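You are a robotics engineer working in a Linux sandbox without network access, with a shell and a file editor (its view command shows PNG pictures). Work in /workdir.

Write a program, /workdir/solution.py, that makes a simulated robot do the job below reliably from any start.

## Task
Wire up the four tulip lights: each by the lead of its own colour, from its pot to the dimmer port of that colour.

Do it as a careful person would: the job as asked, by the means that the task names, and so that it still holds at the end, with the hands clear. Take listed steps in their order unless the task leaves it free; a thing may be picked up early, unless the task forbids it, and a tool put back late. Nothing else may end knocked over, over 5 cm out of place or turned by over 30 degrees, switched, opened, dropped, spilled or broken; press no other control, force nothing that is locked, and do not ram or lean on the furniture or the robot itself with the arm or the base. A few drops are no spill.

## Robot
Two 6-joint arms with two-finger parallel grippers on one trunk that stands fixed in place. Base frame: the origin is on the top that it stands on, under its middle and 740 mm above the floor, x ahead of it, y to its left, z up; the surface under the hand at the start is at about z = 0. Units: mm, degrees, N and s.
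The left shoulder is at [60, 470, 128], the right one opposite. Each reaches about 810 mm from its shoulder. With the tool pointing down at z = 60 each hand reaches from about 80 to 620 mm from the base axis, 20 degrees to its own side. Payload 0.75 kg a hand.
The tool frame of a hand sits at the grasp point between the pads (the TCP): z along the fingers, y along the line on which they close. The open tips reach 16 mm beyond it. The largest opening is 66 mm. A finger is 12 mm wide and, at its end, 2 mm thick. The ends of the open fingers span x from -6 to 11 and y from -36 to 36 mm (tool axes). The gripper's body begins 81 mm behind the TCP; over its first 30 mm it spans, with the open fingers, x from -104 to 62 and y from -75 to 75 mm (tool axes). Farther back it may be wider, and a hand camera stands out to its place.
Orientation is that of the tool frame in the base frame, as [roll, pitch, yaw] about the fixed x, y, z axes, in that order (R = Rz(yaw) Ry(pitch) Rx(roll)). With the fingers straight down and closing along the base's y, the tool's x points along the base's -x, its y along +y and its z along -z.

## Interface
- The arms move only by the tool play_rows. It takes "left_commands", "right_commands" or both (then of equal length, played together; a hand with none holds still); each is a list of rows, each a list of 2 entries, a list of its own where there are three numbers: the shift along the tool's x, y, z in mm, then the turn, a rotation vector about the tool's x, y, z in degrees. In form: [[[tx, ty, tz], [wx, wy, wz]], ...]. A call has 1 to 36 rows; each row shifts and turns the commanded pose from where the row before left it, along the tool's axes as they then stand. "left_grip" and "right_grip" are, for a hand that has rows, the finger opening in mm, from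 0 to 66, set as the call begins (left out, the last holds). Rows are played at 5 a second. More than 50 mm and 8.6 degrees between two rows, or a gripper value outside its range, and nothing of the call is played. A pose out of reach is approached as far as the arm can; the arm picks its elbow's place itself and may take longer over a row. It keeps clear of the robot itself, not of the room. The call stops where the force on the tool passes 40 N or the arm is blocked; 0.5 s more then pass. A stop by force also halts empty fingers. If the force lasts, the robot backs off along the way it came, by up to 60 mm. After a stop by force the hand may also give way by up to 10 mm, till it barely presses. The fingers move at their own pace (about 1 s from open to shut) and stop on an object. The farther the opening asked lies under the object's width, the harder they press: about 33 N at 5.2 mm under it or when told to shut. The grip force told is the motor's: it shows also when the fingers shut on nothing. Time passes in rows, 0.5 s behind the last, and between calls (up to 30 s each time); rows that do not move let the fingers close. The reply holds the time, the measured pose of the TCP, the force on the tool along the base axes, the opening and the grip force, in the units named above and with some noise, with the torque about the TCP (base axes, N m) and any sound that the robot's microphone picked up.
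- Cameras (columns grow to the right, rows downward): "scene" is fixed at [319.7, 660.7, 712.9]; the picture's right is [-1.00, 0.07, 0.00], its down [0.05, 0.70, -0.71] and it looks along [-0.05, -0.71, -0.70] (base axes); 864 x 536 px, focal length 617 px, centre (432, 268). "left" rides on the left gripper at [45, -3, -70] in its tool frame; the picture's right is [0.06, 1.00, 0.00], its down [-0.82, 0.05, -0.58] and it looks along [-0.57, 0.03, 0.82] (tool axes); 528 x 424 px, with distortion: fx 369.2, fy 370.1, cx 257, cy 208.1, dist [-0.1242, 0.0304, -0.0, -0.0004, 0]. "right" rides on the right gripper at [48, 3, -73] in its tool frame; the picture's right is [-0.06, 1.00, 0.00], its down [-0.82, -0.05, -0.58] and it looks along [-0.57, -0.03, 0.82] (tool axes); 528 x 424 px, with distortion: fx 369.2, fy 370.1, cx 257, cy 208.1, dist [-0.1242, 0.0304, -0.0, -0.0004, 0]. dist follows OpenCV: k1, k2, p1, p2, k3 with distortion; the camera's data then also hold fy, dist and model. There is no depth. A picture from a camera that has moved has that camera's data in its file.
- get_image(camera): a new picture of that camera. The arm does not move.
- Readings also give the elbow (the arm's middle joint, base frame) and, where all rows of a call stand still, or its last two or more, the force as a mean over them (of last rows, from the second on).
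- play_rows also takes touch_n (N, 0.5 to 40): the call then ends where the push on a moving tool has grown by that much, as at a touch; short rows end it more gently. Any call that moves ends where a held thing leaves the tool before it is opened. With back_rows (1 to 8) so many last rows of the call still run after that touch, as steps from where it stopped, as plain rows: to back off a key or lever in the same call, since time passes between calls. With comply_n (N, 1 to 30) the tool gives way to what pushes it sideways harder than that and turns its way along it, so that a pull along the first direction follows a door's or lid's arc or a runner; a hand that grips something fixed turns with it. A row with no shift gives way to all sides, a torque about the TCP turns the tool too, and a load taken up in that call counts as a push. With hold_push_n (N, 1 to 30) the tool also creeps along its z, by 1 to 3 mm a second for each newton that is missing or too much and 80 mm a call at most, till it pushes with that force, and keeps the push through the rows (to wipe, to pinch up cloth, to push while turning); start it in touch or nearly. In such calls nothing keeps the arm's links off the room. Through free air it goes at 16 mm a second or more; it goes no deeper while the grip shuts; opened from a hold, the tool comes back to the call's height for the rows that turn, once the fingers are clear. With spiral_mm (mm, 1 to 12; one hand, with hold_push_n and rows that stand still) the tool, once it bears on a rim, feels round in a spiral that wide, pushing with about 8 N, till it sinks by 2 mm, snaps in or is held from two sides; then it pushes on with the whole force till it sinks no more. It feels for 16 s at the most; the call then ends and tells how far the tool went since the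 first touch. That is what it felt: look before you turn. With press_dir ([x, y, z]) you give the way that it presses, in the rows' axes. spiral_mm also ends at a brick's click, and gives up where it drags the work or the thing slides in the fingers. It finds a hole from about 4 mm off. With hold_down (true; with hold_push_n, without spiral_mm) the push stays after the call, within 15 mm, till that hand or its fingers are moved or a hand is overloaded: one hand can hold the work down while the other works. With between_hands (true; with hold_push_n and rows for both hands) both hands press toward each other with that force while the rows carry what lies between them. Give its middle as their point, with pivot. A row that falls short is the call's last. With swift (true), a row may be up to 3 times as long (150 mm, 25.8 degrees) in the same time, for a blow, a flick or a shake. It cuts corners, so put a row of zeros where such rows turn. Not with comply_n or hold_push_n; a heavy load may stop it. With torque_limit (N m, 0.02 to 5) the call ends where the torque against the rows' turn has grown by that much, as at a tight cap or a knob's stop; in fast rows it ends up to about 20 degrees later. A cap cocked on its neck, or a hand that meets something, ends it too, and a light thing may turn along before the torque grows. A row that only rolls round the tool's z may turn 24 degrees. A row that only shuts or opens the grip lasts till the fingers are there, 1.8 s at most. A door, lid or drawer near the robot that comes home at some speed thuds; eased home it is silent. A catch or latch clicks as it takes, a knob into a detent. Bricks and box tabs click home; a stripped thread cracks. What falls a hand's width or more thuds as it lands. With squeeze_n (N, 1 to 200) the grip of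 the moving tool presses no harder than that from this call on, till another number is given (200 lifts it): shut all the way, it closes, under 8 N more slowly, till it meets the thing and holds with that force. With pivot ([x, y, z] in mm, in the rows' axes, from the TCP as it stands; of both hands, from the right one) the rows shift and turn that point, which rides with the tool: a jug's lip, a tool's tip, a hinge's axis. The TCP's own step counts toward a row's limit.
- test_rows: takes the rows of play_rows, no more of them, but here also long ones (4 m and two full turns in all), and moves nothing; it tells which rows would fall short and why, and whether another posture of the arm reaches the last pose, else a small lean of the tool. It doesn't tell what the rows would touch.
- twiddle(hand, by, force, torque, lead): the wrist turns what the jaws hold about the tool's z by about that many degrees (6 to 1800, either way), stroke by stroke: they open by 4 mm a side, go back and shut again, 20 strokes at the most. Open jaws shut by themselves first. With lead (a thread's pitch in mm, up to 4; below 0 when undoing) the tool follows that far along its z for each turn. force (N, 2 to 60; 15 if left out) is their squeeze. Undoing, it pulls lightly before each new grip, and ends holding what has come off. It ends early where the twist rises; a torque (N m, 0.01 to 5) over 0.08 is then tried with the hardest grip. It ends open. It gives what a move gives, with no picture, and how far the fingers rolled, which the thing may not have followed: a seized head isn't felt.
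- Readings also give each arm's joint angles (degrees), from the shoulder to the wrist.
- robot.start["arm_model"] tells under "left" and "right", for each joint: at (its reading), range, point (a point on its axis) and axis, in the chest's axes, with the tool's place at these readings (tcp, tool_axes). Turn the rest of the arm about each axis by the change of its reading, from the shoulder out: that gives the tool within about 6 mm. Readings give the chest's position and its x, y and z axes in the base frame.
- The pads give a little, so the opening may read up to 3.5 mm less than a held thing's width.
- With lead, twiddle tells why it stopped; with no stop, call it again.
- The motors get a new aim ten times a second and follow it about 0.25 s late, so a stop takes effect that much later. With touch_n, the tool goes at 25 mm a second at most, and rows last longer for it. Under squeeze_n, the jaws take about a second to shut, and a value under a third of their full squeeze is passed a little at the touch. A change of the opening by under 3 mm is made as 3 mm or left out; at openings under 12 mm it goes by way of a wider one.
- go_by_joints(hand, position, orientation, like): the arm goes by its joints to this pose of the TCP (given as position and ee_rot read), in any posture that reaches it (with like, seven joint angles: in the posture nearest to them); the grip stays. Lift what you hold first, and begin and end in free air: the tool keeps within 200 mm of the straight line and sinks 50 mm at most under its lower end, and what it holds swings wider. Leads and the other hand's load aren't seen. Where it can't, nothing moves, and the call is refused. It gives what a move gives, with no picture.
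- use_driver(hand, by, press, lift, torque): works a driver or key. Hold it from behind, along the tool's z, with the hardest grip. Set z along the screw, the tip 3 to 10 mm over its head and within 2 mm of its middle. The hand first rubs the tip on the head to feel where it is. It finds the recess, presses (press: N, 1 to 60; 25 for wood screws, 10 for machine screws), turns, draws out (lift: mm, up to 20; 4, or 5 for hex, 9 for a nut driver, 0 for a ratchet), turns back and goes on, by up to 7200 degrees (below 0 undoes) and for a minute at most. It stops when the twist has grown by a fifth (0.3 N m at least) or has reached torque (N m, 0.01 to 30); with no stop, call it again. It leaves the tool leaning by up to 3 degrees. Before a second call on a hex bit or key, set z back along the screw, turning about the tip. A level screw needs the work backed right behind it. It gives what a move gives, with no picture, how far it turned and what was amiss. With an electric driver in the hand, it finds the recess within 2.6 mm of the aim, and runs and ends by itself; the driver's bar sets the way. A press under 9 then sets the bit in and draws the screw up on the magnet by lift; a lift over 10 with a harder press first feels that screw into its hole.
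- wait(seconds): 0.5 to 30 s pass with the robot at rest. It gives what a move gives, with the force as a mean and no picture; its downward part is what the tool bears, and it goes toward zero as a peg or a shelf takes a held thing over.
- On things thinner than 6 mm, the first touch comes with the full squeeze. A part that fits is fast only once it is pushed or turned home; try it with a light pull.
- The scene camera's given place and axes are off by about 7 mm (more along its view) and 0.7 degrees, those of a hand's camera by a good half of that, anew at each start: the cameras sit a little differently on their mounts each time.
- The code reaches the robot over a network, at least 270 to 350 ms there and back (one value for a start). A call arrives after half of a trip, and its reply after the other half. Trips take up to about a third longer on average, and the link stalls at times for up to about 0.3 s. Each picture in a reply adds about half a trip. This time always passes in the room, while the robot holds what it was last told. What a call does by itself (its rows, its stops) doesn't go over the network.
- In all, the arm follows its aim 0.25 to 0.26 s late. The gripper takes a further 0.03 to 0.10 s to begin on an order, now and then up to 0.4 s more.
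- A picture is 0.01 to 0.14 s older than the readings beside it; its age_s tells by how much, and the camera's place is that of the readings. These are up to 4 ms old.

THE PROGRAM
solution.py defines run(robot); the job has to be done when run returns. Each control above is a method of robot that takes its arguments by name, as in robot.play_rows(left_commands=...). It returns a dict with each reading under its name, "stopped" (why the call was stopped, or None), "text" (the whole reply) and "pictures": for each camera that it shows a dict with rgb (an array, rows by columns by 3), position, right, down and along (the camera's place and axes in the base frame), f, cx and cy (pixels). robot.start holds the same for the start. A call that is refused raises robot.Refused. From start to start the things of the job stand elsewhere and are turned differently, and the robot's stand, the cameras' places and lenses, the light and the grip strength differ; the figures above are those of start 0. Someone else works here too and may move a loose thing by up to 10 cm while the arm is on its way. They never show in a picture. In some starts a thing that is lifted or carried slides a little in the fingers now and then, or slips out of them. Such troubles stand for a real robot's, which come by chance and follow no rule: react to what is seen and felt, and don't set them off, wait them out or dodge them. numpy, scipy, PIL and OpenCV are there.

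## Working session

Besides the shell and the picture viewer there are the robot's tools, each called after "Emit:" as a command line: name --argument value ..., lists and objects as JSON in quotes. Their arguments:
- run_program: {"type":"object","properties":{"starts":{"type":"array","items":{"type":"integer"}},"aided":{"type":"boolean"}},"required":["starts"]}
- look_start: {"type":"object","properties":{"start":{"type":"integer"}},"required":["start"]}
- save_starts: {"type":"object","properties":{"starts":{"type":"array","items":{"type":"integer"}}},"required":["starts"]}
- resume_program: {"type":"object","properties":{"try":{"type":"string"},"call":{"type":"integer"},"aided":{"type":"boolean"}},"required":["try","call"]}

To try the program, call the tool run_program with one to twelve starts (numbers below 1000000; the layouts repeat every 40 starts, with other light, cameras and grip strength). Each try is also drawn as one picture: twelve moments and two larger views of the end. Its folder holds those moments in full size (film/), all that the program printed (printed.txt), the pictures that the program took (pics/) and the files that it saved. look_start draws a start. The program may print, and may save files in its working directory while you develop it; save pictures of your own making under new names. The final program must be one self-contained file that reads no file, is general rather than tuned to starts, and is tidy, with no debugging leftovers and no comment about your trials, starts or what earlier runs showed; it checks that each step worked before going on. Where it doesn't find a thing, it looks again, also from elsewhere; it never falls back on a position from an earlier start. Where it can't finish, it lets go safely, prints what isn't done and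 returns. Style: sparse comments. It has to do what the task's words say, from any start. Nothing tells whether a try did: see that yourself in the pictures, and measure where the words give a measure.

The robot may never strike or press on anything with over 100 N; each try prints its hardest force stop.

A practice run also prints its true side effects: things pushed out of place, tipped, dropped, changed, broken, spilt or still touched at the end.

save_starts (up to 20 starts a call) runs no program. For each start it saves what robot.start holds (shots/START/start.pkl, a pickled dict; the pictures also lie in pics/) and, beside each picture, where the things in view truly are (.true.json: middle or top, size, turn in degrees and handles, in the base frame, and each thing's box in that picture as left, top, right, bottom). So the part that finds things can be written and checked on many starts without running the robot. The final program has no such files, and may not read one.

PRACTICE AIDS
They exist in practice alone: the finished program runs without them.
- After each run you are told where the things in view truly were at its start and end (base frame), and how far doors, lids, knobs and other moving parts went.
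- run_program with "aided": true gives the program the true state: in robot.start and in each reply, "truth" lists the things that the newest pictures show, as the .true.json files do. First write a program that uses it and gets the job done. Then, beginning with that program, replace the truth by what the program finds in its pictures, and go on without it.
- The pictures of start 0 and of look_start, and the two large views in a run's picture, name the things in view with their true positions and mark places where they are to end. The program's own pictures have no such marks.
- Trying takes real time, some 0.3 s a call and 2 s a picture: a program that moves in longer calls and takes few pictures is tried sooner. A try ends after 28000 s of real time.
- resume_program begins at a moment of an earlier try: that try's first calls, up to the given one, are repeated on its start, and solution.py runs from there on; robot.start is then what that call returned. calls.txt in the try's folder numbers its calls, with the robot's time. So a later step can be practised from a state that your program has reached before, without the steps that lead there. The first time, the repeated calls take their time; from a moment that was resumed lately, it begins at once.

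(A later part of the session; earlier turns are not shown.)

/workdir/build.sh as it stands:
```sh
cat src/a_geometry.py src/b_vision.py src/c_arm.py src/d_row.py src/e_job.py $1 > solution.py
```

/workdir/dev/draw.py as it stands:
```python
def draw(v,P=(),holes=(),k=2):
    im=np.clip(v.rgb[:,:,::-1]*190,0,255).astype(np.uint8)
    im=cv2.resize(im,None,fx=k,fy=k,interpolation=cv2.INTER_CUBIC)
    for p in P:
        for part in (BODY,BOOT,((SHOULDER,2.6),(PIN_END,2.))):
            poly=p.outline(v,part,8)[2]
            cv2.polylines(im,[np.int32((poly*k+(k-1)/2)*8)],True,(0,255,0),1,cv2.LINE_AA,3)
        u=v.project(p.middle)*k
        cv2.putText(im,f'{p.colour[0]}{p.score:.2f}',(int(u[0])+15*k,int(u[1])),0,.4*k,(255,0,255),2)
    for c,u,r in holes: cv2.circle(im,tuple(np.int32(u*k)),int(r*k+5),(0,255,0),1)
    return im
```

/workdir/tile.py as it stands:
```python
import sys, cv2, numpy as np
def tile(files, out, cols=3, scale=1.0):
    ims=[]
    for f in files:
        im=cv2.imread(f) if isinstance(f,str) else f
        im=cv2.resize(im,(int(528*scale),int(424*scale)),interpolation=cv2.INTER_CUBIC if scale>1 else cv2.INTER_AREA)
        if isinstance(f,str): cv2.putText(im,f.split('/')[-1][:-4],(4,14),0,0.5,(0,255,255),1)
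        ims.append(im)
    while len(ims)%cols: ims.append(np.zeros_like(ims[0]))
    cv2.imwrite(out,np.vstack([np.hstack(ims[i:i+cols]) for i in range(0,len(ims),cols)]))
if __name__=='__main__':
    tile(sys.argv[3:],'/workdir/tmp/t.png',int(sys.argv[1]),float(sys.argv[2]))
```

```bash
cd /workdir; cat src/b_vision.py
```

```text
class View:
    """A hand camera's picture, balanced so that the table is white, and the camera's pose."""

    def __init__(self, picture):
        self.focal = np.array([picture['f'], picture.get('fy', picture['f'])])
        self.centre = np.array([picture['cx'], picture['cy']])
        self.dist = np.array(picture.get('dist', np.zeros(5)), float)
        self.position, self.axes = np.zeros(3), np.eye(3)
        rgb = picture['rgb'].astype(np.float32)
        few = cv2.GaussianBlur(rgb, (0, 0), 2)[::4, ::4].reshape(-1, 3)
        top = few.max(1)
        pale = np.ptp(few, axis=1) <= max(.25, np.percentile(np.ptp(few, axis=1)/(top + 1), 10))*(top + 1)
        pale &= top >= np.percentile(top[pale], 80)
        self.rgb = cv2.GaussianBlur(rgb/np.maximum(np.median(few[pale], axis=0), 1), (0, 0), .7)
        hue, sat, self.value = cv2.split(cv2.cvtColor(self.rgb, cv2.COLOR_RGB2HSV))
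        chroma = sat*self.value
        self.masks = {
            'red': ((hue > 335) | (hue < 6)) & (sat > .4) & (chroma > .12),
            'yellow': (hue > 36) & (hue < 68) & (sat > .4) & (chroma > .15),
            'blue': (hue > 203) & (hue < 248) & (sat > .34) & (chroma > .11),
            'white': (sat < .22) & (self.value > .48),
            'clay': (hue > 8) & (hue < 32) & (sat > .36) & (chroma > .09),
            'dark': (self.value < .36) & (chroma < .12)}

    def channel(self, colour):
        """A picture that is high on things of this colour."""
        r, g, b = cv2.split(self.rgb)
        return {'red': r - g, 'clay': r - b, 'yellow': (r + g)/2 - b, 'blue': b - r,
                'white': np.minimum(r, b), 'dark': -self.value}[colour]

    def pixels(self, local):
        a = local[..., :2]/np.maximum(local[..., 2:], 1)
        r2 = np.minimum((a*a).sum(-1, keepdims=True), 2)
        return a*(1 + self.dist[0]*r2 + self.dist[1]*r2*r2)*self.focal + self.centre

    def project(self, points):
        return self.pixels((points - self.position) @ self.axes)

    def local_ray(self, uv):
        seen = a = (np.asarray(uv, float) - self.centre)/self.focal
        for _ in range(8):
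            r2 = (a*a).sum(-1, keepdims=True)
            a = seen/(1 + self.dist[0]*r2 + self.dist[1]*r2*r2)
        return np.concatenate([a, np.ones(a.shape[:-1] + (1,))], -1)

    def meet(self, uv, axis, level):
        """Where a pixel's ray crosses the plane on which that coordinate has this level."""
        ray = self.axes @ self.local_ray(uv)
        return self.position + ray*(level - self.position[axis])/ray[axis]


def sample(image, uv, outside=0.):
    uv = np.asarray(uv, np.float32)
    flat = uv.reshape(-1, uv.shape[-2], 2) if uv.ndim > 1 else uv.reshape(1, 1, 2)
    values = cv2.remap(np.asarray(image, np.float32), flat, None, cv2.INTER_LINEAR, borderValue=outside)
    return values.reshape(uv.shape[:-1])


def find_edges(image, uv, normals, reach):
    """How far along each normal the image falls most steeply, and how steeply."""
    steps = np.arange(-reach - 1.5, reach + 1.6, .5)
    profile = sample(image, uv[:, None] + normals[:, None]*steps[:, None], np.nan)
    fall = np.nan_to_num(profile[:, :-4] - profile[:, 4:])
    steps = steps[2:-2]
    best = (fall*(1 - .4*(steps/reach)**2))[:, 1:-1].argmax(1) + 1
    a, b, c = (fall[np.arange(len(uv)), best + k] for k in (-1, 0, 1))
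    return steps[best] + .5*np.clip((c - a)/np.maximum(2*(2*b - a - c), 1e-6), -1, 1), b


def find_holes(view):
    """Empty sockets as (colour around the hole, pixel, radius in pixels)."""
    holes = []
    for colour in COLOURS + ('clay',):
        contours, tree = cv2.findContours(view.masks[colour].astype(np.uint8), cv2.RETR_CCOMP,
                                          cv2.CHAIN_APPROX_NONE)
        for contour, (_, _, _, parent) in zip(contours, tree[0] if contours else []):
            if parent < 0 or len(contour) < 10:
                continue
            centre, size, angle = cv2.fitEllipse(contour)
            area, around = cv2.contourArea(contour), cv2.contourArea(contours[parent])
            if not .4*max(size) < min(size) < 60 or abs(area/(np.prod(size)*np.pi/4) - 1) > .2:
                continue
            if colour != 'clay' and around > 40*area or around < 3*area:
                continue
            hole = hole_centre(view, colour, np.array(centre), np.array(size)/2 + 1, angle)
            if hole is not None:
                holes.append(hole)
    return holes


def hole_centre(view, colour, centre, radii, angle):
    span = int(1.6*radii.max() + 1)
    grid = np.stack(np.meshgrid(*[np.arange(-span, span + 1)]*2), -1) + centre.round()
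    away = np.linalg.norm((grid - centre) @ turn(Z*angle)[:2, :2]/radii, axis=-1)
    tone = sample(view.channel(colour), grid, np.nan)
    if np.isnan(tone).any() or sample(view.value, centre) > .55:
        return None
    rim, core = np.median(tone[(away > 1.15) & (away < 1.6)]), np.median(tone[away < .6])
    if rim - core < .05:
        return None
    weight = np.clip(((rim - tone)/(rim - core) - .15)/.7, 0, 1)*(away < 1.25)
    middle = (grid*weight[..., None]).sum((0, 1))/weight.sum()
    return colour, middle, np.sqrt(weight.sum()/np.pi*radii.max()/radii.min())


class Plug:
    """A plug's pose: the middle of its body and the way that its pin points."""

    def __init__(self, colour, middle, heading, rise=0., score=0.):
        self.colour, self.middle, self.heading, self.rise = colour, np.array(middle, float), wrap(heading), rise
        self.score = score

    @property
    def axis(self):
        return direction(self.heading, self.rise)

    def along(self, distance):
        return self.middle + self.axis*distance

    def changed(self, change):
        """Shifted along, across and up, then turned and raised."""
        return Plug(self.colour, self.middle + turn(Z*self.heading) @ change[:3],
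                    self.heading + change[3], self.rise + change[4], self.score)

    def seen_from(self, p, R):
        axis = self.axis @ R
        return Held(self.colour, (self.middle - p) @ R, np.degrees(np.arctan2(axis[2], -axis[0])))

    def place(self, points):
        return points @ (turn(Z*self.heading) @ turn(-Y*self.rise)).T + self.middle

    def outline(self, view, part, count):
        """Points of the plug on a part's silhouette, outward normals in the picture, the silhouette."""
        angles = np.linspace(0, 2*np.pi, 48, endpoint=False)
        ring = np.c_[0*angles, np.cos(angles), np.sin(angles)]
        points = np.vstack([X*at + ring*radius for at, radius in part])
        uv = view.project(self.place(points)).astype(np.float32)
        order = cv2.convexHull(uv, returnPoints=False)[:, 0]
        order = np.r_[order, order[0]]
        sides = np.diff(uv[order], axis=0)
        length = np.r_[0, np.cumsum(np.linalg.norm(sides, axis=1))]
        at = (np.arange(count) + .5)/count*length[-1]
        normals = unit(sides[np.searchsorted(length, at) - 1] @ [[0, -1.], [1, 0]])
        return np.stack([np.interp(at, length, c) for c in points[order].T], 1), normals, uv[order]


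class Held(NamedTuple):
    """A plug in the fingers: its middle along the tool's axes, and the tool's tilt at which it lies level."""
    colour: str
    middle: np.ndarray
    tilt: float

    def placed(self, p, R):
        axis = R @ turn(Y*self.tilt) @ -X
        return Plug(self.colour, p + R @ self.middle, np.degrees(np.arctan2(axis[1], axis[0])),
                    np.degrees(np.arcsin(axis[2])))


def inside(polygon, uv, margin=0.):
    return np.array([cv2.pointPolygonTest(polygon, (float(u), float(v)), True) > -margin for u, v in uv])


def plug_edges(view, plug, hidden, reach):
    """For each visible outline point: the point, its normal, the edge found, a weight, its part."""
    parts = [plug.outline(view, BODY, 72), plug.outline(view, BOOT, 36)]
    boot_in_front = (view.position - plug.along(-SHOULDER)) @ plug.axis < 0
    found = []
    for k, (points, normals, _) in enumerate(parts):
        uv = view.project(plug.place(points))
        keep = sample(hidden, uv, 1.) < .5
        if k == (0 if boot_in_front else 1):
            keep &= ~inside(parts[1 - k][2], uv, 2)
        offset, strength = find_edges(view.channel('dark' if k else plug.colour), uv, normals, reach)
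        weight = np.clip(strength/(.04 if plug.colour == 'white' and not k else .08) - .3, 0, 1)
        found.append([a[keep] for a in (points, normals, uv + normals*offset[:, None], weight, np.full(len(uv), k))])
    return [np.concatenate(a) for a in zip(*found)]


def fit_plug(view, guess, spread, hidden, reach=3.):
    """Fits a plug's outline to the picture; spread is how far each of its five measures may be off."""
    scale = view.focal[0]/np.linalg.norm(guess.middle - view.position)
    change = np.zeros(5)
    for mm in (reach, reach, .6*reach, 1., .7):
        points, normals, edges, weight, part = plug_edges(view, guess.changed(change), hidden, max(2., mm*scale))
        if len(points) < 30:
            return guess.changed(change*0)

        def miss(c):
            return ((view.project(guess.changed(c).place(points)) - edges)*normals).sum(1)

        for _ in range(3):
            error = miss(change)
            J = np.stack([(miss(change + d*.05) - error)/.05 for d in np.eye(5)], 1)
            w = .3*weight/(1 + (error/max(.7, .25*mm*scale))**2)
            prior = 1/np.square(spread)
            change = change - np.linalg.solve(J.T @ (J*w[:, None]) + np.diag(prior), J.T @ (w*error) + prior*change)
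    plug = guess.changed(change)
    good = weight*(np.abs(miss(change)) < max(1., .4*scale))
    agree = [good[part == k].sum()/max((part == k).sum(), least) for k, least in ((0, 40), (1, 16))]
    line = np.linspace(0, 1, 8)[:, None]
    body = sample(view.masks[plug.colour], view.project(plug.along(-8 + 18*line) + 4*Z)).mean()
    boot = sample(view.masks['dark'], view.project(plug.along(-22 + 4*line) + Z)).mean()
    plug.score = float(np.sqrt(agree[0]*agree[1])*min(1, body + .35)*min(1, boot + .35))
    return plug


def strip(view, boots, along, across):
    """Pixels of strips fixed to a lying plug, for each place of its boot and each tenth degree of heading."""
    a, b = np.meshgrid(np.arange(along[0], along[1] + .1, 2.) - BOOT_MIDDLE, across)
    points = np.c_[a.ravel(), b.ravel(), 0*a.ravel()] @ np.swapaxes(turn(HEADINGS[:, None]*Z), 1, 2)
    return view.project(boots[:, None, None] + points)


def find_boots(view, dark):
    """Small dark spots on the table."""
    reach = 1.7*view.position[2]
    xs = np.arange(max(view.position[0] - reach, -460), min(view.position[0] + reach + 60, 10))
    x, y = np.meshgrid(xs, view.position[1] + np.arange(-reach, reach), indexing='ij')
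    if len(xs) < 20:
        return np.zeros((0, 3))
    table = np.dstack([x, y, np.full(x.shape, 7.)])
    seen = sample(dark, view.project(table))
    spot = cv2.GaussianBlur(seen, (0, 0), 2.2) - cv2.GaussianBlur(seen, (0, 0), 8)
    peaks = (spot > .22) & (spot >= cv2.dilate(spot, np.ones((7, 7))))
    return table[peaks][np.argsort(-spot[peaks])[:60]]


def find_plugs(view, hidden):
    """The plugs that lie on the table in this view."""
    boots = find_boots(view, view.masks['dark'] & ~hidden)
    if not len(boots):
        return []
    boots = (boots[:, None] + [[0, 0, 0], [2, 0, 0], [-2, 0, 0], [0, 2, 0], [0, -2, 0]]).reshape(-1, 3)
    body = strip(view, boots, (-11, 11), (-5, -2, 2, 5))
    flanks = strip(view, boots, (-9, 9), (-11, 11))
    dark = view.masks['dark'] & ~hidden
    boot = (sample(dark, strip(view, boots, (-24, -17), (-2, 0, 2))).mean(-1)
            - sample(dark, strip(view, boots, (-26, -18), (-9, 9))).mean(-1))
    fits = []
    for colour in COLOURS:
        filled = sample(view.masks[colour] & ~hidden, body).mean(-1)
        if colour == 'white':
            bright = view.channel(colour)
            lift = np.median(sample(bright, body), -1) - np.median(sample(bright, flanks), -1)
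            filled = filled**2*np.clip(.45 + 2.5*lift, 0, 1)
        else:
            filled -= .7*sample(view.masks[colour], flanks).mean(-1)
        score = np.maximum(filled, 0)*boot
        for _ in range(10 if colour == 'white' else 4):
            i, k = np.unravel_index(score.argmax(), score.shape)
            if score[i, k] < .2:
                break
            score[np.ix_(np.linalg.norm(boots - boots[i], axis=1) < 6, np.abs(wrap(HEADINGS - HEADINGS[k])) < 45)] = 0
            guess = Plug(colour, boots[i] - BOOT_MIDDLE*direction(HEADINGS[k]), HEADINGS[k])
            fits.append(fit_plug(view, guess, (5, 5, .6, 12, 2), hidden))
    plugs = []
    for plug in sorted(fits, key=lambda p: -p.score - .2*(p.colour != 'white')):
        if plug.score > .4 and not any(overlap(plug, other) for other in plugs):
            plugs.append(plug)
    return plugs


def find_held(view, expected, axes):
    """Fits the plug between the fingers, also where it has slid or tipped in them."""
    clear = np.zeros(view.value.shape, bool)
    best = fit_plug(view, expected, (3, 3, 3, 3, 8), clear)
    if best.score < .65:
        for along, down, tip in itertools.product((-7, 0, 7), (0, 4), (-24, -12, 0, 12, 24)):
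            guess = expected.changed(np.array([along, 0, 0, 0, tip]))
            guess.middle += down*axes[:, 2]
            best = max(best, fit_plug(view, guess, (4, 3, 3, 3, 10), clear), key=lambda p: p.score)
    return fit_plug(view, best, (3, 3, 3, 3, 8), clear, 1.)


def overlap(a, b):
    line = np.array([[-21.], [-10], [0], [10], [19]])
    return np.linalg.norm(a.along(line)[:, None, :2] - b.along(line)[:, :2], axis=-1).min() < 6.5


def find_finger_end(view, brightest, gap, to_camera):
    """The middle between the fingers' ends in the camera's frame, or None."""
    back = np.linspace(3, 30, 12)
    edge = np.r_[np.c_[np.linspace(-3.5, 3.5, 8), np.zeros(8)], np.c_[-FINGER_HALF_WIDTH - .165*back, -back]]
    outward = np.r_[np.tile([0, 1.], (8, 1)), np.tile([-1., 0], (12, 1))]
    points = np.vstack([np.insert(edge, 1, y, axis=1) for y in (-gap/2, gap/2)]) @ to_camera
    outward = np.tile(np.insert(outward, 1, 0, axis=1), (2, 1)) @ to_camera
    corners = np.array([[FINGER_HALF_WIDTH, y, 0] for y in (-gap/2, gap/2)]) @ to_camera
    labels, _ = ndimage.label(ndimage.binary_opening(brightest < .5, iterations=2))
    tips = []
    for half in np.array_split(np.arange(labels.shape[1]), 2):
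        low = labels[-60:, half]
        if not low.any():
            return None
        v, u = np.nonzero(labels[:, half] == np.bincount(low[low > 0]).argmax())
        inner = np.abs(half[u] - view.centre[0]) < .8*view.centre[0]
        tips.append([half[u[inner][v[inner] == v[inner].min()]].mean(), v[inner].min()])
    end = least_squares(lambda e: (view.pixels(corners + e) - tips).ravel(), [0, -15, 100.]).x
    for reach in (6, 3, 2):
        uv = view.pixels(points + end)
        along = view.pixels(points + end + np.cross(outward, to_camera[1])) - uv
        normals = unit(along @ [[0, 1.], [-1, 0]])
        normals *= np.sign(((view.pixels(points + end + outward) - uv)*normals).sum(1))[:, None]
        offset, strength = find_edges(-brightest, uv, normals, reach)
        edges = uv + normals*offset[:, None]
        fit = least_squares(lambda e: ((view.pixels(points + e) - edges)*normals).sum(1)*(strength > .08),
                            end, loss='soft_l1', f_scale=.5)
        end = fit.x
    return end if np.mean((np.abs(fit.fun) < 1) & (strength > .08)) > .7 else None
```

```bash
cd /workdir; cat src/c_arm.py src/d_row.py
```

```text
class Stopped(Exception):
    """A step could not be planned, was cut short or did not work."""


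class Arm:
    """One arm: its calibration against the row, and moves that allow for its joints' friction."""
    # Expected size of: six joint offsets, the camera's shift and turn on its mount, the row's place.
    SPREAD = np.array([.5, .4, .4, 3, 2, 3, 3, 3, 7, .35, .35, .35, 200, 200, 3])
    # N m per degree.
    STIFFNESS = np.array([3, 4.5, 5.5, 1.6, 4, 1])

    def __init__(self, robot, side):
        self.robot, self.side = robot, side
        self.sign = 1 if side == 'left' else -1
        self.chain = Chain(robot.start['arm_model'][side], np.array(robot.start['chest position']))
        position, axes = self.camera_reading(robot.start['pictures'][side])
        self.mount = self.chain.tool.T @ (position - self.chain.tcp), self.chain.tool.T @ axes
        self.errors, self.expected = np.zeros((2, 15))
        self.sightings = []
        self.finger_end = self.fingers = None
        self.q = self.aim = self.chain.at.copy()
        self.command = self.chain.tcp, self.chain.tool
        # How far each joint's aim leads it while it falls, and while it rises.
        self.lag = np.array([[-.25, -1.2, -.6, -.3, -.3, -.3], [.25, .55, .55, .3, .3, .3]])
        self.rising = np.ones(6, bool)
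        self.gap, self.force, self.heard = OPEN, np.zeros(3), ''

    @staticmethod
    def camera_reading(picture):
        axes = np.array([picture['right'], picture['down'], picture['along']]).T
        return np.array(picture['position']), Rotation.from_matrix(axes).as_matrix()

    @property
    def origin(self):
        return self.errors[12:]

    def mounted(self, errors):
        return self.mount[0] + self.mount[1] @ errors[6:9], self.mount[1] @ turn(errors[9:12])

    def camera(self, q, errors):
        p, R, _, _ = self.chain.forward(q + errors[:6])
        place, axes = self.mounted(errors)
        return p + R @ place - errors[12:], R @ axes

    @property
    def tip(self):
        """The middle between the fingers' ends, in the tool frame."""
        if self.finger_end is None:
            return FINGER_END
        place, axes = self.mounted(self.errors)
        return place + axes @ self.finger_end

    def pose(self, q=None):
        """Where the fingers' ends truly are, and the tool's axes."""
        p, R, _, _ = self.chain.forward((self.q if q is None else q) + self.errors[:6])
        return p + R @ self.tip - self.origin, R

    def look(self):
        reply = self.robot.get_image(camera=self.side)
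        self.heard += str(reply.get('heard', ''))
        picture = reply['pictures'][self.side]
        position, axes = self.camera_reading(picture)
        R = axes @ self.mount[1].T
        q = self.chain.inverse(position - R @ self.mount[0], R, self.q)
        self.q = self.q if q is None else q
        view = View(picture)
        view.q = self.q
        return self.locate(view)

    def locate(self, view):
        view.position, view.axes = self.camera(view.q, self.errors)
        return view

    def calibrate(self, view, matches):
        """Refits the arm's errors, with these (socket, pixel) pairs added to the earlier ones."""
        self.sightings += [(view.q, k, view.local_ray(uv)[:2]) for k, uv in matches]
        q, k, seen = map(np.array, zip(*self.sightings))

        def misses(x):
            errors = self.expected + x*self.SPREAD
            position, axes = self.camera(q, errors)
            local = np.einsum('nji,nj->ni', axes, SOCKETS[k] - position)
            miss = ((local[:, :2]/local[:, 2:] - seen)*view.focal/.5).ravel()
            miss = miss/(1 + (miss/4)**2)**.25
            if self.finger_end is None:
                return np.r_[miss, x]
            place, axes = self.mounted(errors)
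            return np.r_[miss, x, (place + axes @ self.finger_end - FINGER_END)/1.5]

        fit = least_squares(misses, (self.errors - self.expected)/self.SPREAD, max_nfev=40)
        self.errors = self.expected + fit.x*self.SPREAD
        self.locate(view)

    def measure_fingers(self, views):
        brightest = np.max([view.value for view in views], 0)
        self.fingers = ndimage.binary_dilation(brightest < .5, iterations=3)
        end = find_finger_end(views[0], brightest, self.gap, self.mount[1])
        if end is not None and np.linalg.norm(self.mount[0] + self.mount[1] @ end - FINGER_END) < 30:
            self.finger_end = end
        self.calibrate(views[0], [])

    def wrist(self, p, R):
        """From the shoulder to the wrist."""
        return p + self.origin - R @ self.tip - 200*R[:, 2] - self.chain.points[1]

    def posture(self, p, R, near=None):
        """Joint readings that put the fingers' ends at this pose, or None."""
        wrist = self.wrist(p, R)
        if np.linalg.norm(wrist) > 594:
            return None
        if near is None:
            bearing = np.degrees(np.arctan2(-self.sign*wrist[1], wrist[0]))
            near = np.array([bearing, 10, 95, 0, 65, np.clip(wrap(bearing + self.sign*heading_of(R)), -170, 170)])
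        q = self.chain.inverse(p + self.origin - R @ self.tip, R, near + self.errors[:6])
        return None if q is None or not self.allowed(q) else q - self.errors[:6]

    def allowed(self, q):
        """Within the joints' ranges, off the wrist's singularity, the elbow off the side wall."""
        elbow = self.chain.forward(q)[2][2]
        within = (q > self.chain.range[:, 0] + 6).all() and (q < self.chain.range[:, 1] - 6).all()
        return within and q[4] > 11 and elbow[1] > min(-488, self.origin[1] - 510)

    def line(self, q, p, R, step):
        """Postures along a straight line from posture q, or by the joints where a line won't do."""
        here, axes = self.pose(q)
        w = turn_vector(axes.T @ R)
        count = int(max(np.linalg.norm(p - here)/step, np.linalg.norm(w)/(step/4 + 1))) + 1
        path = [q]
        for t in np.arange(1, count + 1)/count:
            path.append(self.posture(here + (p - here)*t, axes @ turn(w*t), path[-1]))
            if path[-1] is None or np.abs(path[-1] - path[-2]).max() > 20:
                goal = self.posture(p, R)
                if goal is None:
                    raise Stopped('out of reach')
                count = max(count, int(np.abs(goal - q).max()/6) + 1)
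                return [q + (goal - q)*t for t in np.arange(1, count + 1)/count]
        return path[1:]

    def path(self, poses, step):
        path = [self.q]
        for p, R in poses:
            path += self.line(path[-1], np.asarray(p, float), R, step)
        return path[1:]

    def follow(self, path, **options):
        """Through these postures, each joint aimed beyond them by what its friction takes."""
        anchor, aims = self.q, []
        for q in path:
            moving = np.abs(q - anchor) > .04
            self.rising = np.where(moving, q > anchor, self.rising)
            anchor = np.where(moving, q, anchor)
            aims.append(q + self.lag[self.rising*1, range(6)])
        self.play(aims, **options)
        self.lag[self.rising*1, range(6)] += .7*np.clip(path[-1] - self.q, -1.2, 1.2)

    def move(self, *poses, step=25., **options):
        """Through these poses of the fingers' ends; returns by how much the last was missed."""
        self.follow(self.path(poses, step), **options)
        return self.pose()[0] - poses[-1][0]

    def approach(self, p, R, way, within):
        """Comes to a pose along this way, again and again until it is met squarely."""
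        for tries in range(6):
            miss = self.move((p - way, R), (p, R), step=5)
            miss = np.linalg.norm(np.cross(miss, unit(way)))
            if miss < within*(1 + tries/5):
                break
        return miss

    def rates(self):
        """Changes of the joints' aims for a mm along x, for a mm upward and for a newton along x."""
        _, _, points, axes = self.chain.forward(self.q + self.errors[:6])
        levers = np.cross(axes, self.pose()[0] + self.origin - points)
        inverse = np.linalg.inv(np.vstack([np.radians(levers.T), axes.T]))
        return inverse[:, 0], inverse[:, 2], levers[:, 0]/1000/self.STIFFNESS

    def relax(self):
        self.play([self.q + self.lag.mean(0)]*2)

    def grip(self, opening, **options):
        self.play([self.aim]*2, grip=opening, **options)

    def play(self, aims, grip=None, **options):
        rows, (here, axes) = [], self.command
        for p, R in zip(*self.chain.forward(np.array(aims))[:2]):
            w = turn_vector(axes.T @ R)
            count = int(max(np.linalg.norm(p - here)/45, np.linalg.norm(w)/8)) + 1
            rows += [[((p - here) @ axes @ turn(w*i/count)/count).tolist(), (w/count).tolist()] for i in range(count)]
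            here, axes = p, R
        if grip is not None:
            options[self.side + '_grip'] = grip
        for first in range(0, len(rows), 36):
            self.read(self.robot.play_rows(**{self.side + '_commands': rows[first:first + 36]}, **options))
        self.aim, self.command = aims[-1], (here, axes)

    def anchor(self):
        """Names the present aim in absolute terms, so that later rows count from a known pose."""
        p, R = self.command
        angles = Rotation.from_matrix(R).as_euler('xyz', degrees=True)
        self.read(self.robot.go_by_joints(hand=self.side, position=p.tolist(), orientation=angles.tolist(),
                                          like=np.insert(self.aim, 2, 0).tolist()))

    def read(self, reply):
        self.gap = reply[self.side + '_finger_gap']
        self.force = np.array(reply.get(self.side + '_mean force', reply[self.side + '_ft_force']))
        self.heard += str(reply.get('heard', ''))
        joints = np.array(reply[self.side + '_joint angles'])[Chain.JOINTS]
        R = Rotation.from_euler('xyz', reply[self.side + '_ee_rot'], degrees=True).as_matrix()
        q = self.chain.inverse(np.array(reply[self.side + '_position']), R, joints)
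        self.q = joints if q is None or np.abs(q - joints).max() > .6 else q
        if reply['stopped']:
            self.aim, self.command = self.q, self.chain.forward(self.q)[:2]
            raise Stopped(reply['stopped'])


def match_row(arm, view, holes):
    """Tells which sockets these holes are when the row's place is unknown; returns its place and the pairs."""
    if len(holes) < 3:
        return None
    places = np.array([view.meet(uv, 2, SOCKETS[0, 2]) for _, uv, _ in holes])
    in_pot = np.array([colour == 'clay' for colour, _, _ in holes])
    unlike = in_pot[:, None] != np.isin(range(8), POTS)
    found = {}
    for i, j in zip(*np.triu_indices(len(holes), 1)):
        for a in np.flatnonzero(~unlike[i]):
            for b in np.flatnonzero(~unlike[j]):
                if a == b:
                    continue
                way = (places[i] - places[j])/(SOCKETS[a, 1] - SOCKETS[b, 1])
                if not .85 < np.linalg.norm(way) < 1.18 or unit(way)[1] < .95:
                    continue
                middle = places[i] - way*SOCKETS[a, 1]
                away = np.linalg.norm(places[:, None] - middle - way*SOCKETS[:, 1:2], axis=-1) + 99*unlike
                pairs = tuple((n, away[n].argmin()) for n in np.flatnonzero(away.min(1) < 6))
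                found[pairs] = middle*[1, 1, 0]
    ranked = sorted(found, key=len, reverse=True)
    if not ranked or len(ranked[0]) < 3 or any(len(r) == len(ranked[0]) for r in ranked[1:]):
        return None
    return found[ranked[0]] + arm.origin, [(k, holes[n][1]) for n, k in ranked[0]]


def match_holes(view, holes, within):
    """Pairs holes with the sockets that are expected within so many mm of them."""
    scale = view.focal[0]/np.maximum((SOCKETS - view.position) @ view.axes[:, 2], 1)
    expected = view.project(SOCKETS)
    pairs = {}
    for colour, uv, radius in holes:
        away = np.linalg.norm(expected - uv, axis=1)/scale
        k = int(away.argmin())
        if away[k] < within and (colour == 'clay') == (k in POTS) and .55 < radius/scale[k]/HOLE_RADIUS < 1.35:
            pairs[k] = colour, uv
    return pairs



def row_shape():
    """Balls, as (x, y, z, radius), that cover what a hand could meet on the row."""
    balls = [(45, 0, 82, 18)]
    for y, half, top in [(0, 94, 78)] + [(SOCKETS[k, 1], 34, 70) for k in POTS]:
        for across in np.linspace(y - half, y + half, half//4 + 1):
            balls += [(0, across, z, 0) for z in np.linspace(0, top, 10)]
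            balls += [(x, across, top, 0) for x in range(12, 70, 12)]
    for y in SOCKETS[POTS, 1]:
        balls += [(34 + (z - 70)*.2, y, z, 5) for z in range(70, 220, 8)]
        balls += [(40, y + s*(8 + (z - 80)*.25), z, 14) for z in range(80, 165, 12) for s in (-1, 1)]
        balls.append((FLOWER[0], y, FLOWER[2], 35))
    return np.array(balls, float)


def clearance(balls, p, R, gap):
    """The least distance between these balls and a hand with its fingers' ends at this pose."""
    boxes = [(0, -(a + b)/2, 5 + .17*b, gap/2 + 3 + .4*b, (b - a)/2) for a, b in zip(SLICES, SLICES[1:])]
    x, z, *half = np.array(boxes + HAND).T
    balls = balls[np.linalg.norm(balls[:, :3] - p, axis=1) < 300]
    outside = np.abs(((balls[:, :3] - p) @ R)[:, None] - np.c_[x, 0*x, z]) - np.array(half).T
    return (np.linalg.norm(np.maximum(outside, 0), axis=-1) - balls[:, 3:] + np.minimum(outside.max(-1), 0)).min(initial=99)
```

```bash
cd /workdir; cat src/e_job.py; cat dev/hooks.py dev/load.py
```

```text
class Wiring:
    """The whole job, and what is known of the sockets and the plugs."""
    PARK = np.array([320., 400, 290])
    TILTS = (30, 35, 24, 17)
    GRIP_HEIGHT = 3.5

    def __init__(self, robot):
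        self.robot = robot
        self.arms = Arm(robot, 'left'), Arm(robot, 'right')
        self.active = None
        self.row = row_shape()
        self.votes = np.zeros((8, len(COLOURS)))
        self.colours = {}
        self.seen = []
        self.filled, self.home = set(), set()
        self.held = None

    # Moving about

    def obstacles(self, arm, apart=None):
        stand = [(-arm.origin[0], -arm.origin[1], z, 58 if z < 110 else 28) for z in range(0, 500, 25)]
        plugs = [(x, *SOCKETS[k, 1:], 7) for k in self.filled - {apart} for x in range(-40, 0, 6)]
        return np.vstack([self.row, stand + plugs])

    def strain(self, arm, p, R, gap, margin, apart=None):
        """How awkward a pose is; infinite where it is out of reach or too near something."""
        q = arm.posture(p, R)
        if q is None or clearance(self.obstacles(arm, apart), p, R, gap) < margin:
            return np.inf
        return max(0, np.linalg.norm(arm.wrist(p, R)) - 560)/4 + max(0, 20 - q[4])/2

    def travel(self, arm, p, R, height=85., **options):
        """Up, across and down to a pose, as far back from the row as it takes to stay clear."""
        here, axes = arm.pose()
        balls, gap = self.obstacles(arm), max(arm.gap, options.get('grip', 0))
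        margin = min(12, clearance(balls, here, axes, gap) - 3, clearance(balls, p, R, gap) - 3)
        for back in (30, 60, 100, 140, 180):
            vias = [(np.array([min(a[0], -back), a[1], max(a[2], height)]), A) for a, A in ((here, axes), (p, R))]
            try:
                path = arm.path(vias + [(p, R)], 28)
            except Stopped:
                continue
            if all(clearance(balls, *arm.pose(q), gap) > margin for q in path):
                return arm.follow(path, **options)
        raise Stopped('no clear way')

    def use(self, arm):
        """Parks the other arm."""
        other = self.active
        if other not in (None, arm):
            self.travel(other, self.PARK*[1, other.sign, 1] - other.origin, attitude(0, 0), 150, grip=OPEN)
        self.active = arm

    def look_at(self, arm, target, distance, tilt, heading=0.):
        """A view of a place from about this distance and tilt, or None where the arm has none."""
        place, axes = arm.mounted(arm.errors)
        choices = [(attitude(heading + swing, tilt + more), distance*scale) for swing in (0, -25*arm.sign, 25*arm.sign)
                   for more in (0, -12, 12) for scale in (1, .85, 1.2)]
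        for R, away in choices:
            p = target - R @ (axes @ unit(np.array([0, -.14, 1]))*away + place - arm.tip)
            if p[2] > 40 and self.strain(arm, p, R, OPEN, 15) < 8:
                self.use(arm)
                self.travel(arm, p, R, grip=OPEN)
                return arm.look()
        return None

    # Seeing

    def sight_holes(self, arm, view, within):
        pairs = {k: pair for k, pair in match_holes(view, find_holes(view), within).items() if k not in self.filled}
        for k, (colour, _) in pairs.items():
            if k in PORTS:
                self.votes[k, COLOURS.index(colour)] += 1
        if pairs:
            arm.calibrate(view, [(k, uv) for k, (_, uv) in pairs.items()])
        return pairs

    def sight_flowers(self, arm, view):
        patch = np.array([[0, y, z] for y in range(-24, 25, 4) for z in range(-20, 21, 4)]) + FLOWER
        for k in POTS:
            uv = view.project(patch + SOCKETS[k]*Y)
            uv = uv[sample(arm.fingers, uv, 1.) < .5]
            if len(uv) > len(patch)/2:
                shares = np.array([sample(view.masks[colour], uv).mean() for colour in COLOURS])
                self.votes[k] += shares if shares[:3].max() < .2 else shares*[1, 1, 1, 0]

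    def sight_plugs(self, arm, view):
        """Finds the lying plugs in a view and puts them in place of what was known there."""
        hidden = arm.fingers.astype(np.uint8)
        for k in self.filled:
            for part in BODY, BOOT:
                outline = np.int32(self.seated(k).outline(view, part, 4)[2])
                cv2.fillConvexPoly(hidden, outline, 1)
        found = [p for p in find_plugs(view, hidden > 0) if p.score > .5 and not self.within_row(p)]
        for colour in {p.colour for p in found}:
            self.seen = [p for p in self.seen
                         if p.colour != colour or sample(hidden, view.project(p.along(np.c_[[-24, 14]])), 1.).any()]
        self.seen = sorted(found, key=lambda p: -p.score) + self.seen
        return found

    def within_row(self, plug):
        return plug.middle[0] > -5 and abs(plug.middle[1]) < 290

    def seated(self, k):
        return Plug(self.colours[k], SOCKETS[k] - X*SHOULDER, 0)

    def lying(self, colour):
        """The best guesses at the loose plugs of a colour."""
        plugs = []
        for plug in self.seen:
            if plug.colour == colour and all(np.linalg.norm(plug.middle - p.middle) > 12 for p in plugs):
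                plugs.append(plug)
        return plugs[:len(self.open_sockets(colour))]

    def open_sockets(self, colour):
        return [k for k, c in self.colours.items() if c == colour and k not in self.filled]

    def forget(self, plug):
        self.seen = [p for p in self.seen if p.colour != plug.colour or np.linalg.norm(p.middle - plug.middle) > 20]

    # Getting ready

    def prepare(self):
        for arm in self.arms:
            p, R = arm.pose()
            away = [(np.array([300, p[1], p[2]]), R)] if p[0] > 305 else []
            arm.move(*away, (self.PARK*[1, arm.sign, 1], attitude(0, 0)))
            arm.anchor()
        for arm in self.arms:
            self.use(arm)
            self.get_bearings(arm)
        for distance, y in [(d, y) for d in (300, 380) for y in (200, -200, 60, -60)]:
            if self.read_colours():
                return
            arm = self.arms[y < 0]
            view = self.look_at(arm, np.array([20, y, 100.]), distance, 30)
            if view:
                self.sight_holes(arm, view, 6)
                self.sight_flowers(arm, view)
        raise Stopped('the colours of the flowers and the ports are not clear')

    def get_bearings(self, arm):
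        """Finds the row, calibrates the arm against its sockets and surveys this side of the table."""
        s = arm.sign
        arm.move((np.array([220, s*150, 260]), attitude(0, 0)))
        for x, y, tilt in ((215, 0, 5), (200, s*70, 20), (200, -s*40, 20), (170, 0, 0), (230, s*100, 0)):
            arm.move((np.array([x, y - 20, 200]), attitude(0, tilt)))
            views = [arm.look()]
            found = match_row(arm, views[0], find_holes(views[0]))
            if found:
                break
        else:
            raise Stopped('the row of sockets was not found')
        arm.errors[12:] = arm.expected[12:] = found[0]
        arm.calibrate(views[0], found[1])
        for target, distance, tilt, heading in (
                ((-90, s*70, 0), 300, 0, -s*5), ((0, s*40, 45), 200, 30, 0), ((20, s*200, 100), 330, 30, 0),
                ((-90, s*260, 0), 300, 0, -s*12), ((0, s*200, 45), 200, 28, s*8)):
            view = self.look_at(arm, np.array(target, float), distance, tilt, heading)
            if view:
                self.sight_holes(arm, view, 18 if len(views) < 3 else 8)
                views.append(view)
        arm.measure_fingers(views)
        for view in views:
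            self.sight_flowers(arm, arm.locate(view))
            self.sight_plugs(arm, view)

    def read_colours(self):
        for group in POTS, PORTS:
            votes = self.votes[list(group)]
            if len(set(votes.argmax(1))) < 4 or votes.max(1).min() < .25:
                return False
        self.colours = {k: COLOURS[i] for k, i in enumerate(self.votes.argmax(1))}
        return True

    # Planning

    def grip_pose(self, plug, tilt, forward):
        return plug.along(forward)*[1, 1, 0] + Z*self.GRIP_HEIGHT, attitude(plug.heading, tilt)

    def pick_strain(self, arm, plug, tilt, forward):
        p, R = self.grip_pose(plug, tilt, forward)
        return self.strain(arm, p, R, AJAR, 3) + self.strain(arm, p + 45*Z - 25*plug.axis, R, AJAR, 0)/4

    def best_lean(self, arm, k, tilt, forward=6.):
        """The cost and the lean at which the hand best reaches this socket."""
        options = []
        for lean in -arm.sign*np.array([0, 10, 20, 30]):
            p = SOCKETS[k] + turn(X*lean) @ [forward - SHOULDER, 0, self.GRIP_HEIGHT - LYING]
            options.append((self.strain(arm, p, attitude(0, tilt, lean), AJAR, 1, k) + abs(lean)/5, lean))
            if options[-1][0] <= abs(lean)/5 + 2:
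                break
        return min(options)

    def route(self, plug, k, arms):
        """The cheapest way for one hand to take this plug to that socket: cost, arm, tilt, forward."""
        best = (np.inf, None, 0, 0)
        for arm in arms:
            for tilt in self.TILTS:
                for forward in (6, 0):
                    cost = abs(tilt - 30)/2 + (6 - forward)
                    if cost < best[0]:
                        cost += self.pick_strain(arm, plug, tilt, forward)
                    if cost < best[0]:
                        cost += self.best_lean(arm, k, tilt, forward)[0]
                    if cost < best[0]:
                        best = (cost, arm, tilt, forward)
        return best

    def choose(self):
        for colour in ('white', 'yellow', 'red', 'blue'):
            sockets, plugs = self.open_sockets(colour), self.lying(colour)
            if sockets and plugs:
                k = max(sockets, key=lambda k: k in POTS)
                return max(plugs, key=lambda p: p.middle[1]*SOCKETS[k, 1]), k
        return None

    # Handling

    def examine(self, arm, plug, tilt):
        """Looks at a lying plug from close by; returns it as it lies now."""
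        for _ in range(3):
            target = plug.middle
            view = self.look_at(arm, target, 150, tilt, plug.heading)
            if view is None:
                break
            self.sight_holes(arm, view, 4)
            self.forget(plug)
            found = [p for p in self.sight_plugs(arm, view) if p.colour == plug.colour]
            plug = min(found, key=lambda p: np.linalg.norm(p.middle - target), default=None)
            if plug is None:
                break
            if np.linalg.norm(plug.middle - target) < 15:
                return plug
        raise Stopped('a plug is not where it was seen')

    def pick(self, arm, plug, tilt, forward):
        p, R = self.grip_pose(plug, tilt, forward)
        arm.move((p + 32*Z - 10*plug.axis, R), step=12, grip=AJAR)
        arm.approach(p + 14*Z, R, -14*Z, 1.)
        arm.move((p, R), step=4)
        arm.grip(0)
        self.forget(plug)
        if 10 < arm.gap < 15:
            here, axes = arm.pose()
            self.held = plug.seen_from(here, axes)
            self.feel(arm)
        if self.held is None:
            raise Stopped('the plug was missed')
        arm.move((p + 40*Z - 12*plug.axis, R), step=10)

    def feel(self, arm, view=None):
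        """Measures how the plug sits in the fingers; returns it in the row frame."""
        view = view or arm.look()
        here, axes = arm.pose()
        plug = find_held(view, self.held.placed(here, axes), axes)
        if arm.gap < 9 or plug.score < .45:
            self.held = None if arm.gap < 9 else self.held
            raise Stopped('the plug does not sit right in the fingers')
        self.held = plug.seen_from(here, axes)
        return plug

    def carrying_pose(self, middle, heading=0., lean=0.):
        """The pose of the fingers' ends that holds the plug level with its middle there."""
        R = attitude(heading, self.held.tilt, lean)
        return middle - R @ self.held.middle, R

    def insert(self, arm, k):
        lean = self.best_lean(arm, k, self.held.tilt)[1]
        mouth = SOCKETS[k]
        self.travel(arm, *self.carrying_pose(mouth - X*(PIN_END + 40), 0, lean), 75)
        arm.move(self.carrying_pose(mouth - X*(PIN_END + 20), 0, lean), step=6)
        view = arm.look()
        pairs = self.sight_holes(arm, view, 4)
        if k in pairs:
            mouth = view.meet(pairs[k][1], 0, 0.)
        self.feel(arm, view)
        arm.approach(*self.carrying_pose(mouth - X*(PIN_END + 2.5), 0, lean), 15*X, .5)
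        snapped = self.push(arm)
        self.filled.add(k)
        self.let_go(arm)
        self.check(arm, k, snapped)

    def push(self, arm):
        """Presses the held plug straight in, ever harder while it won't go; tells whether it snapped home."""
        start, aim, (along, up, give) = arm.pose()[0][0], arm.aim, arm.rates()
        advance = force = lift = 0.
        arm.heard = ''
        for _ in range(24):
            snapped = 'snap' in arm.heard
            arm.play([aim + along*(advance + 1.5) + give*force + up*lift]*3)
            moved = arm.pose()[0][0] - start - advance
            advance += max(moved, 0)
            if snapped or moved < .3 and np.linalg.norm(arm.force) > 36:
                break
            if moved < 1 and np.linalg.norm(arm.force) < 36:
                force += 3 if np.linalg.norm(arm.force) < 31 else 1.5
            if force > 6 and moved < 1:
                lift += np.clip(.5*self.feel(arm).rise, -1.5, 1.5)
        arm.relax()
        return 'snap' in arm.heard

    def let_go(self, arm):
        arm.grip(AJAR)
        self.held = None
        p, R = arm.pose()
        arm.move((p - 12*R[:, 2], R), (p - 40*R[:, 2] - 12*X, R), step=8)

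    def check(self, arm, k, snapped):
        view = arm.look()
        plug = fit_plug(view, self.seated(k), (4, 1, .5, 2, 2), np.zeros(view.value.shape, bool))
        if snapped:
            self.home.add(k)

    def connect(self, plug, k):
        _, arm, tilt, _ = self.route(plug, k, self.arms)
        if arm is None:
            raise Stopped('no route')
        plug = self.examine(arm, plug, tilt)
        _, arm, tilt, forward = self.route(plug, k, [arm])
        if arm is None:
            raise Stopped('no route')
        self.pick(arm, plug, tilt, forward)
        self.insert(arm, k)

    def work(self):
        self.prepare()
        for _ in range(12):
            job = self.choose()
            if job is None:
                break
            try:
                self.connect(*job)
            except Stopped as why:
                print('failed', why)
                self.forget(job[0])
                if self.active.gap < 20:
                    self.let_go(self.active)
        self.use(None)


def run(robot):
    Wiring(robot).work()


import pickle, os, sys, traceback, time
np.set_printoptions(precision=2, suppress=True, linewidth=220)
exec(open('/workdir/dev/draw.py').read())
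class Spy:
    def __init__(s, robot): s.r = robot; s.start = robot.start; s.Refused = robot.Refused; s.n = 0; s.log = []; s.truth = None; s.t = 0
    def __getattr__(s, name):
        def f(**k):
            r = getattr(s.r, name)(**k); s.n += 1
            s.log.append((name, k, {a: b for a, b in r.items() if a != 'pictures'}))
            s.truth = r.get('truth'); s.t = r.get('time_s', s.t)
            for l in r.get('text', '').split('\n'):
                if not l.startswith(('left_', 'right_', 'chest', 'time_s', 'stops so', 'left joints', 'right joints')) and name != 'get_image': print('   >>', s.n, l)
            return r
        return f
D = type('D', (), dict(V=[], spy=None, job=None, moves=[]))
def say(*a): print(f'[{D.spy.n} {D.spy.t:.0f}s v{len(D.V) - 1}]', *a, flush=True)
def truth(colour, near):
    T = [t for t in (D.spy.truth or []) if t['name'] == colour + ' plug']
    if not T: return ''
    t = min(T, key=lambda t: np.linalg.norm(np.array(t['centre']) - near))
    return f"T{np.array(t['centre']) - near} h{t.get('yaw') + 90:.0f} r{t.get('tilt') - 90} z{t.get('foot_top_z')}"
def show(p, arm=None):
    return f'{p.colour} {p.middle} h{p.heading:.1f} r{p.rise:.1f} s{p.score:.2f} ' + (truth(p.colour, p.middle + arm.origin) if arm else '')
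def wrap_method(cls, name, after=None, before=None):
    old = getattr(cls, name)
    def new(self, *a, **k):
        if before: before(self, *a, **k)
        try: r = old(self, *a, **k)
        except Stopped as e:
            if name not in ('look', 'play', 'follow'): say(name, 'STOPPED', e)
            raise
        if after: after(r, self, *a, **k)
        return r
    setattr(cls, name, new)
def _look(v, arm):
    v.number = len(D.V); v.found = []; v.tag = sys._getframe(2).f_code.co_name
    D.V.append(dict(side=arm.side, view=v, gap=arm.gap, call=D.spy.n, truth=D.spy.truth, arm=arm, pose=arm.pose()))
    if len(D.V) > 8: flush(D.V[-9])
def flush(d):
    v = d.pop('view', None)
    if v is None: return
    cv2.imwrite(f'v{v.number:03d}_{v.tag}.jpg', draw(v, v.found, getattr(v, 'holes', ())))
    arm = d.pop('arm')
    d.update(rgb=np.clip(v.rgb*160, 0, 255).astype(np.uint8), tag=v.tag, origin=arm.origin.copy(), found=[p.__dict__ for p in v.found], **{k: getattr(v, k) for k in ('position', 'axes', 'q', 'focal', 'centre', 'dist')})
wrap_method(Arm, 'look', _look)
_fit_holes = find_holes
def find_holes(view):
    view.holes = _fit_holes(view); return view.holes
_match_holes = match_holes
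def match_holes(view, holes, within):
    m = _match_holes(view, holes, within)
    if m: say('  holes', ' '.join(f'{k}:{(view.project(SOCKETS[k]) - uv).round(1)}' for k, (_, uv) in m.items()))
    return m
_find_held = find_held
def find_held(view, expected, axes):
    p = _find_held(view, expected, axes); view.found = [p]; arm = D.job.active
    h = p.seen_from(*arm.pose())
    say('  held', h.middle, f'{h.tilt:.1f} gap {arm.gap} |', show(p, arm)); return p
def _plugs(found, job, arm, view):
    view.found = found; say('  plugs', ' | '.join(f'{p.colour[0]}{p.middle[:2].round()}{p.heading:.0f} {p.score:.2f}' for p in found))
wrap_method(Wiring, 'sight_plugs', _plugs)
wrap_method(Wiring, 'get_bearings', lambda r, j, arm: say('bearings', arm.side, arm.errors, arm.tip, arm.finger_end))
wrap_method(Wiring, 'prepare', lambda r, j: say('colours', j.colours, j.votes.round(1).tolist()))
wrap_method(Wiring, 'examine', lambda r, j, arm, *a: say('examined', show(r, arm)))
wrap_method(Wiring, 'connect', before=lambda j, plug, k: say('=== connect', show(plug), '->', k))
wrap_method(Wiring, 'pick', before=lambda j, arm, plug, *a: say('pick', arm.side, a))
wrap_method(Wiring, 'best_lean', lambda r, j, *a: sys._getframe(2).f_code.co_name == 'insert' and say('lean', r))
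wrap_method(Wiring, 'push', lambda r, j, arm: say('pushed', r))
wrap_method(Wiring, 'travel')
wrap_method(Arm, 'approach', lambda r, arm, *a: say(f'  approach {r:.2f}'))
def _play(r, arm, aims, **k):
    who = sys._getframe(2).f_code.co_name
    D.moves.append((arm.side, who, D.spy.n, np.array(aims), arm.q.copy(), arm.force, arm.rising.copy()))
    if who == 'push':
        f = sys._getframe(2).f_locals
        say(f"  push adv {f['advance']:.1f} F {f['force']} lift {f['lift']:.1f} at", arm.pose()[0], arm.force)
wrap_method(Arm, 'play', _play)
_fit_plug = fit_plug
def fit_plug(view, *a, **k):
    p = _fit_plug(view, *a, **k)
    if sys._getframe(1).f_code.co_name in ('check', 'depth'): view.found = view.found + [p]; say('check', show(p, D.job.active))
    return p
_init = Wiring.__init__
def _new(self, robot): _init(self, robot); D.job = self
Wiring.__init__ = _new
_run = run
def run(robot):
    D.spy = Spy(robot); t0 = time.time()
    try: _run(D.spy)
    finally:
        for d in D.V: flush(d)
        pickle.dump((D.V, D.spy.log, D.moves, [a.fingers for a in D.job.arms]), open('views.pkl', 'wb'))
        say('END home', sorted(D.job.home), f'real {time.time() - t0:.0f}s cpu {time.process_time():.0f}s')
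import pickle, sys, numpy as np
np.set_printoptions(precision=2, suppress=True, linewidth=200)
for f in ('a_geometry','b_vision','c_arm','d_row'):
    exec(open(f'/workdir/src/{f}.py').read())
class Fake:
    def __init__(s,n): s.start=pickle.load(open(f'/workdir/shots/{n}/start.pkl','rb'))
exec(open('/workdir/dev/draw.py').read())
sys.path.insert(0,'/workdir')
from tile import tile
def revive(d):
    v=View({'rgb':np.clip(d['rgb']*180,0,255),'f':d['focal'][0],'fy':d['focal'][1],'cx':d['centre'][0],'cy':d['centre'][1],'dist':d['dist']})
    v.position,v.axes,v.q=d['position'],d['axes'],d['q']
    return v
def rect(v,origin,ex,ey,w,h,k=12):
    a,b=np.meshgrid(np.arange(-w*k,w*k)/k,np.arange(-h*k,h*k)/k)
    uv=v.project(origin+a[...,None]*ex+b[...,None]*ey).astype(np.float32)
    im=np.clip(cv2.remap(v.rgb,uv,None,cv2.INTER_CUBIC)[:,:,::-1]*230,0,255).astype(np.uint8)
    for x in range(-w,w):
        cv2.line(im,((x+w)*k,0),((x+w)*k,20 if x%5 else 2*h*k if x%10==0 else 40),(0,255,0) if x else (255,0,0),1)
    for y in range(-h,h): cv2.line(im,(0,(y+h)*k),(20 if y%5 else 50,(y+h)*k),(0,255,0),1)
    return im
```

```bash
cd /workdir; sh build.sh dev/hooks.py; python3 -c "import solution"
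```

```text
(no output)
```

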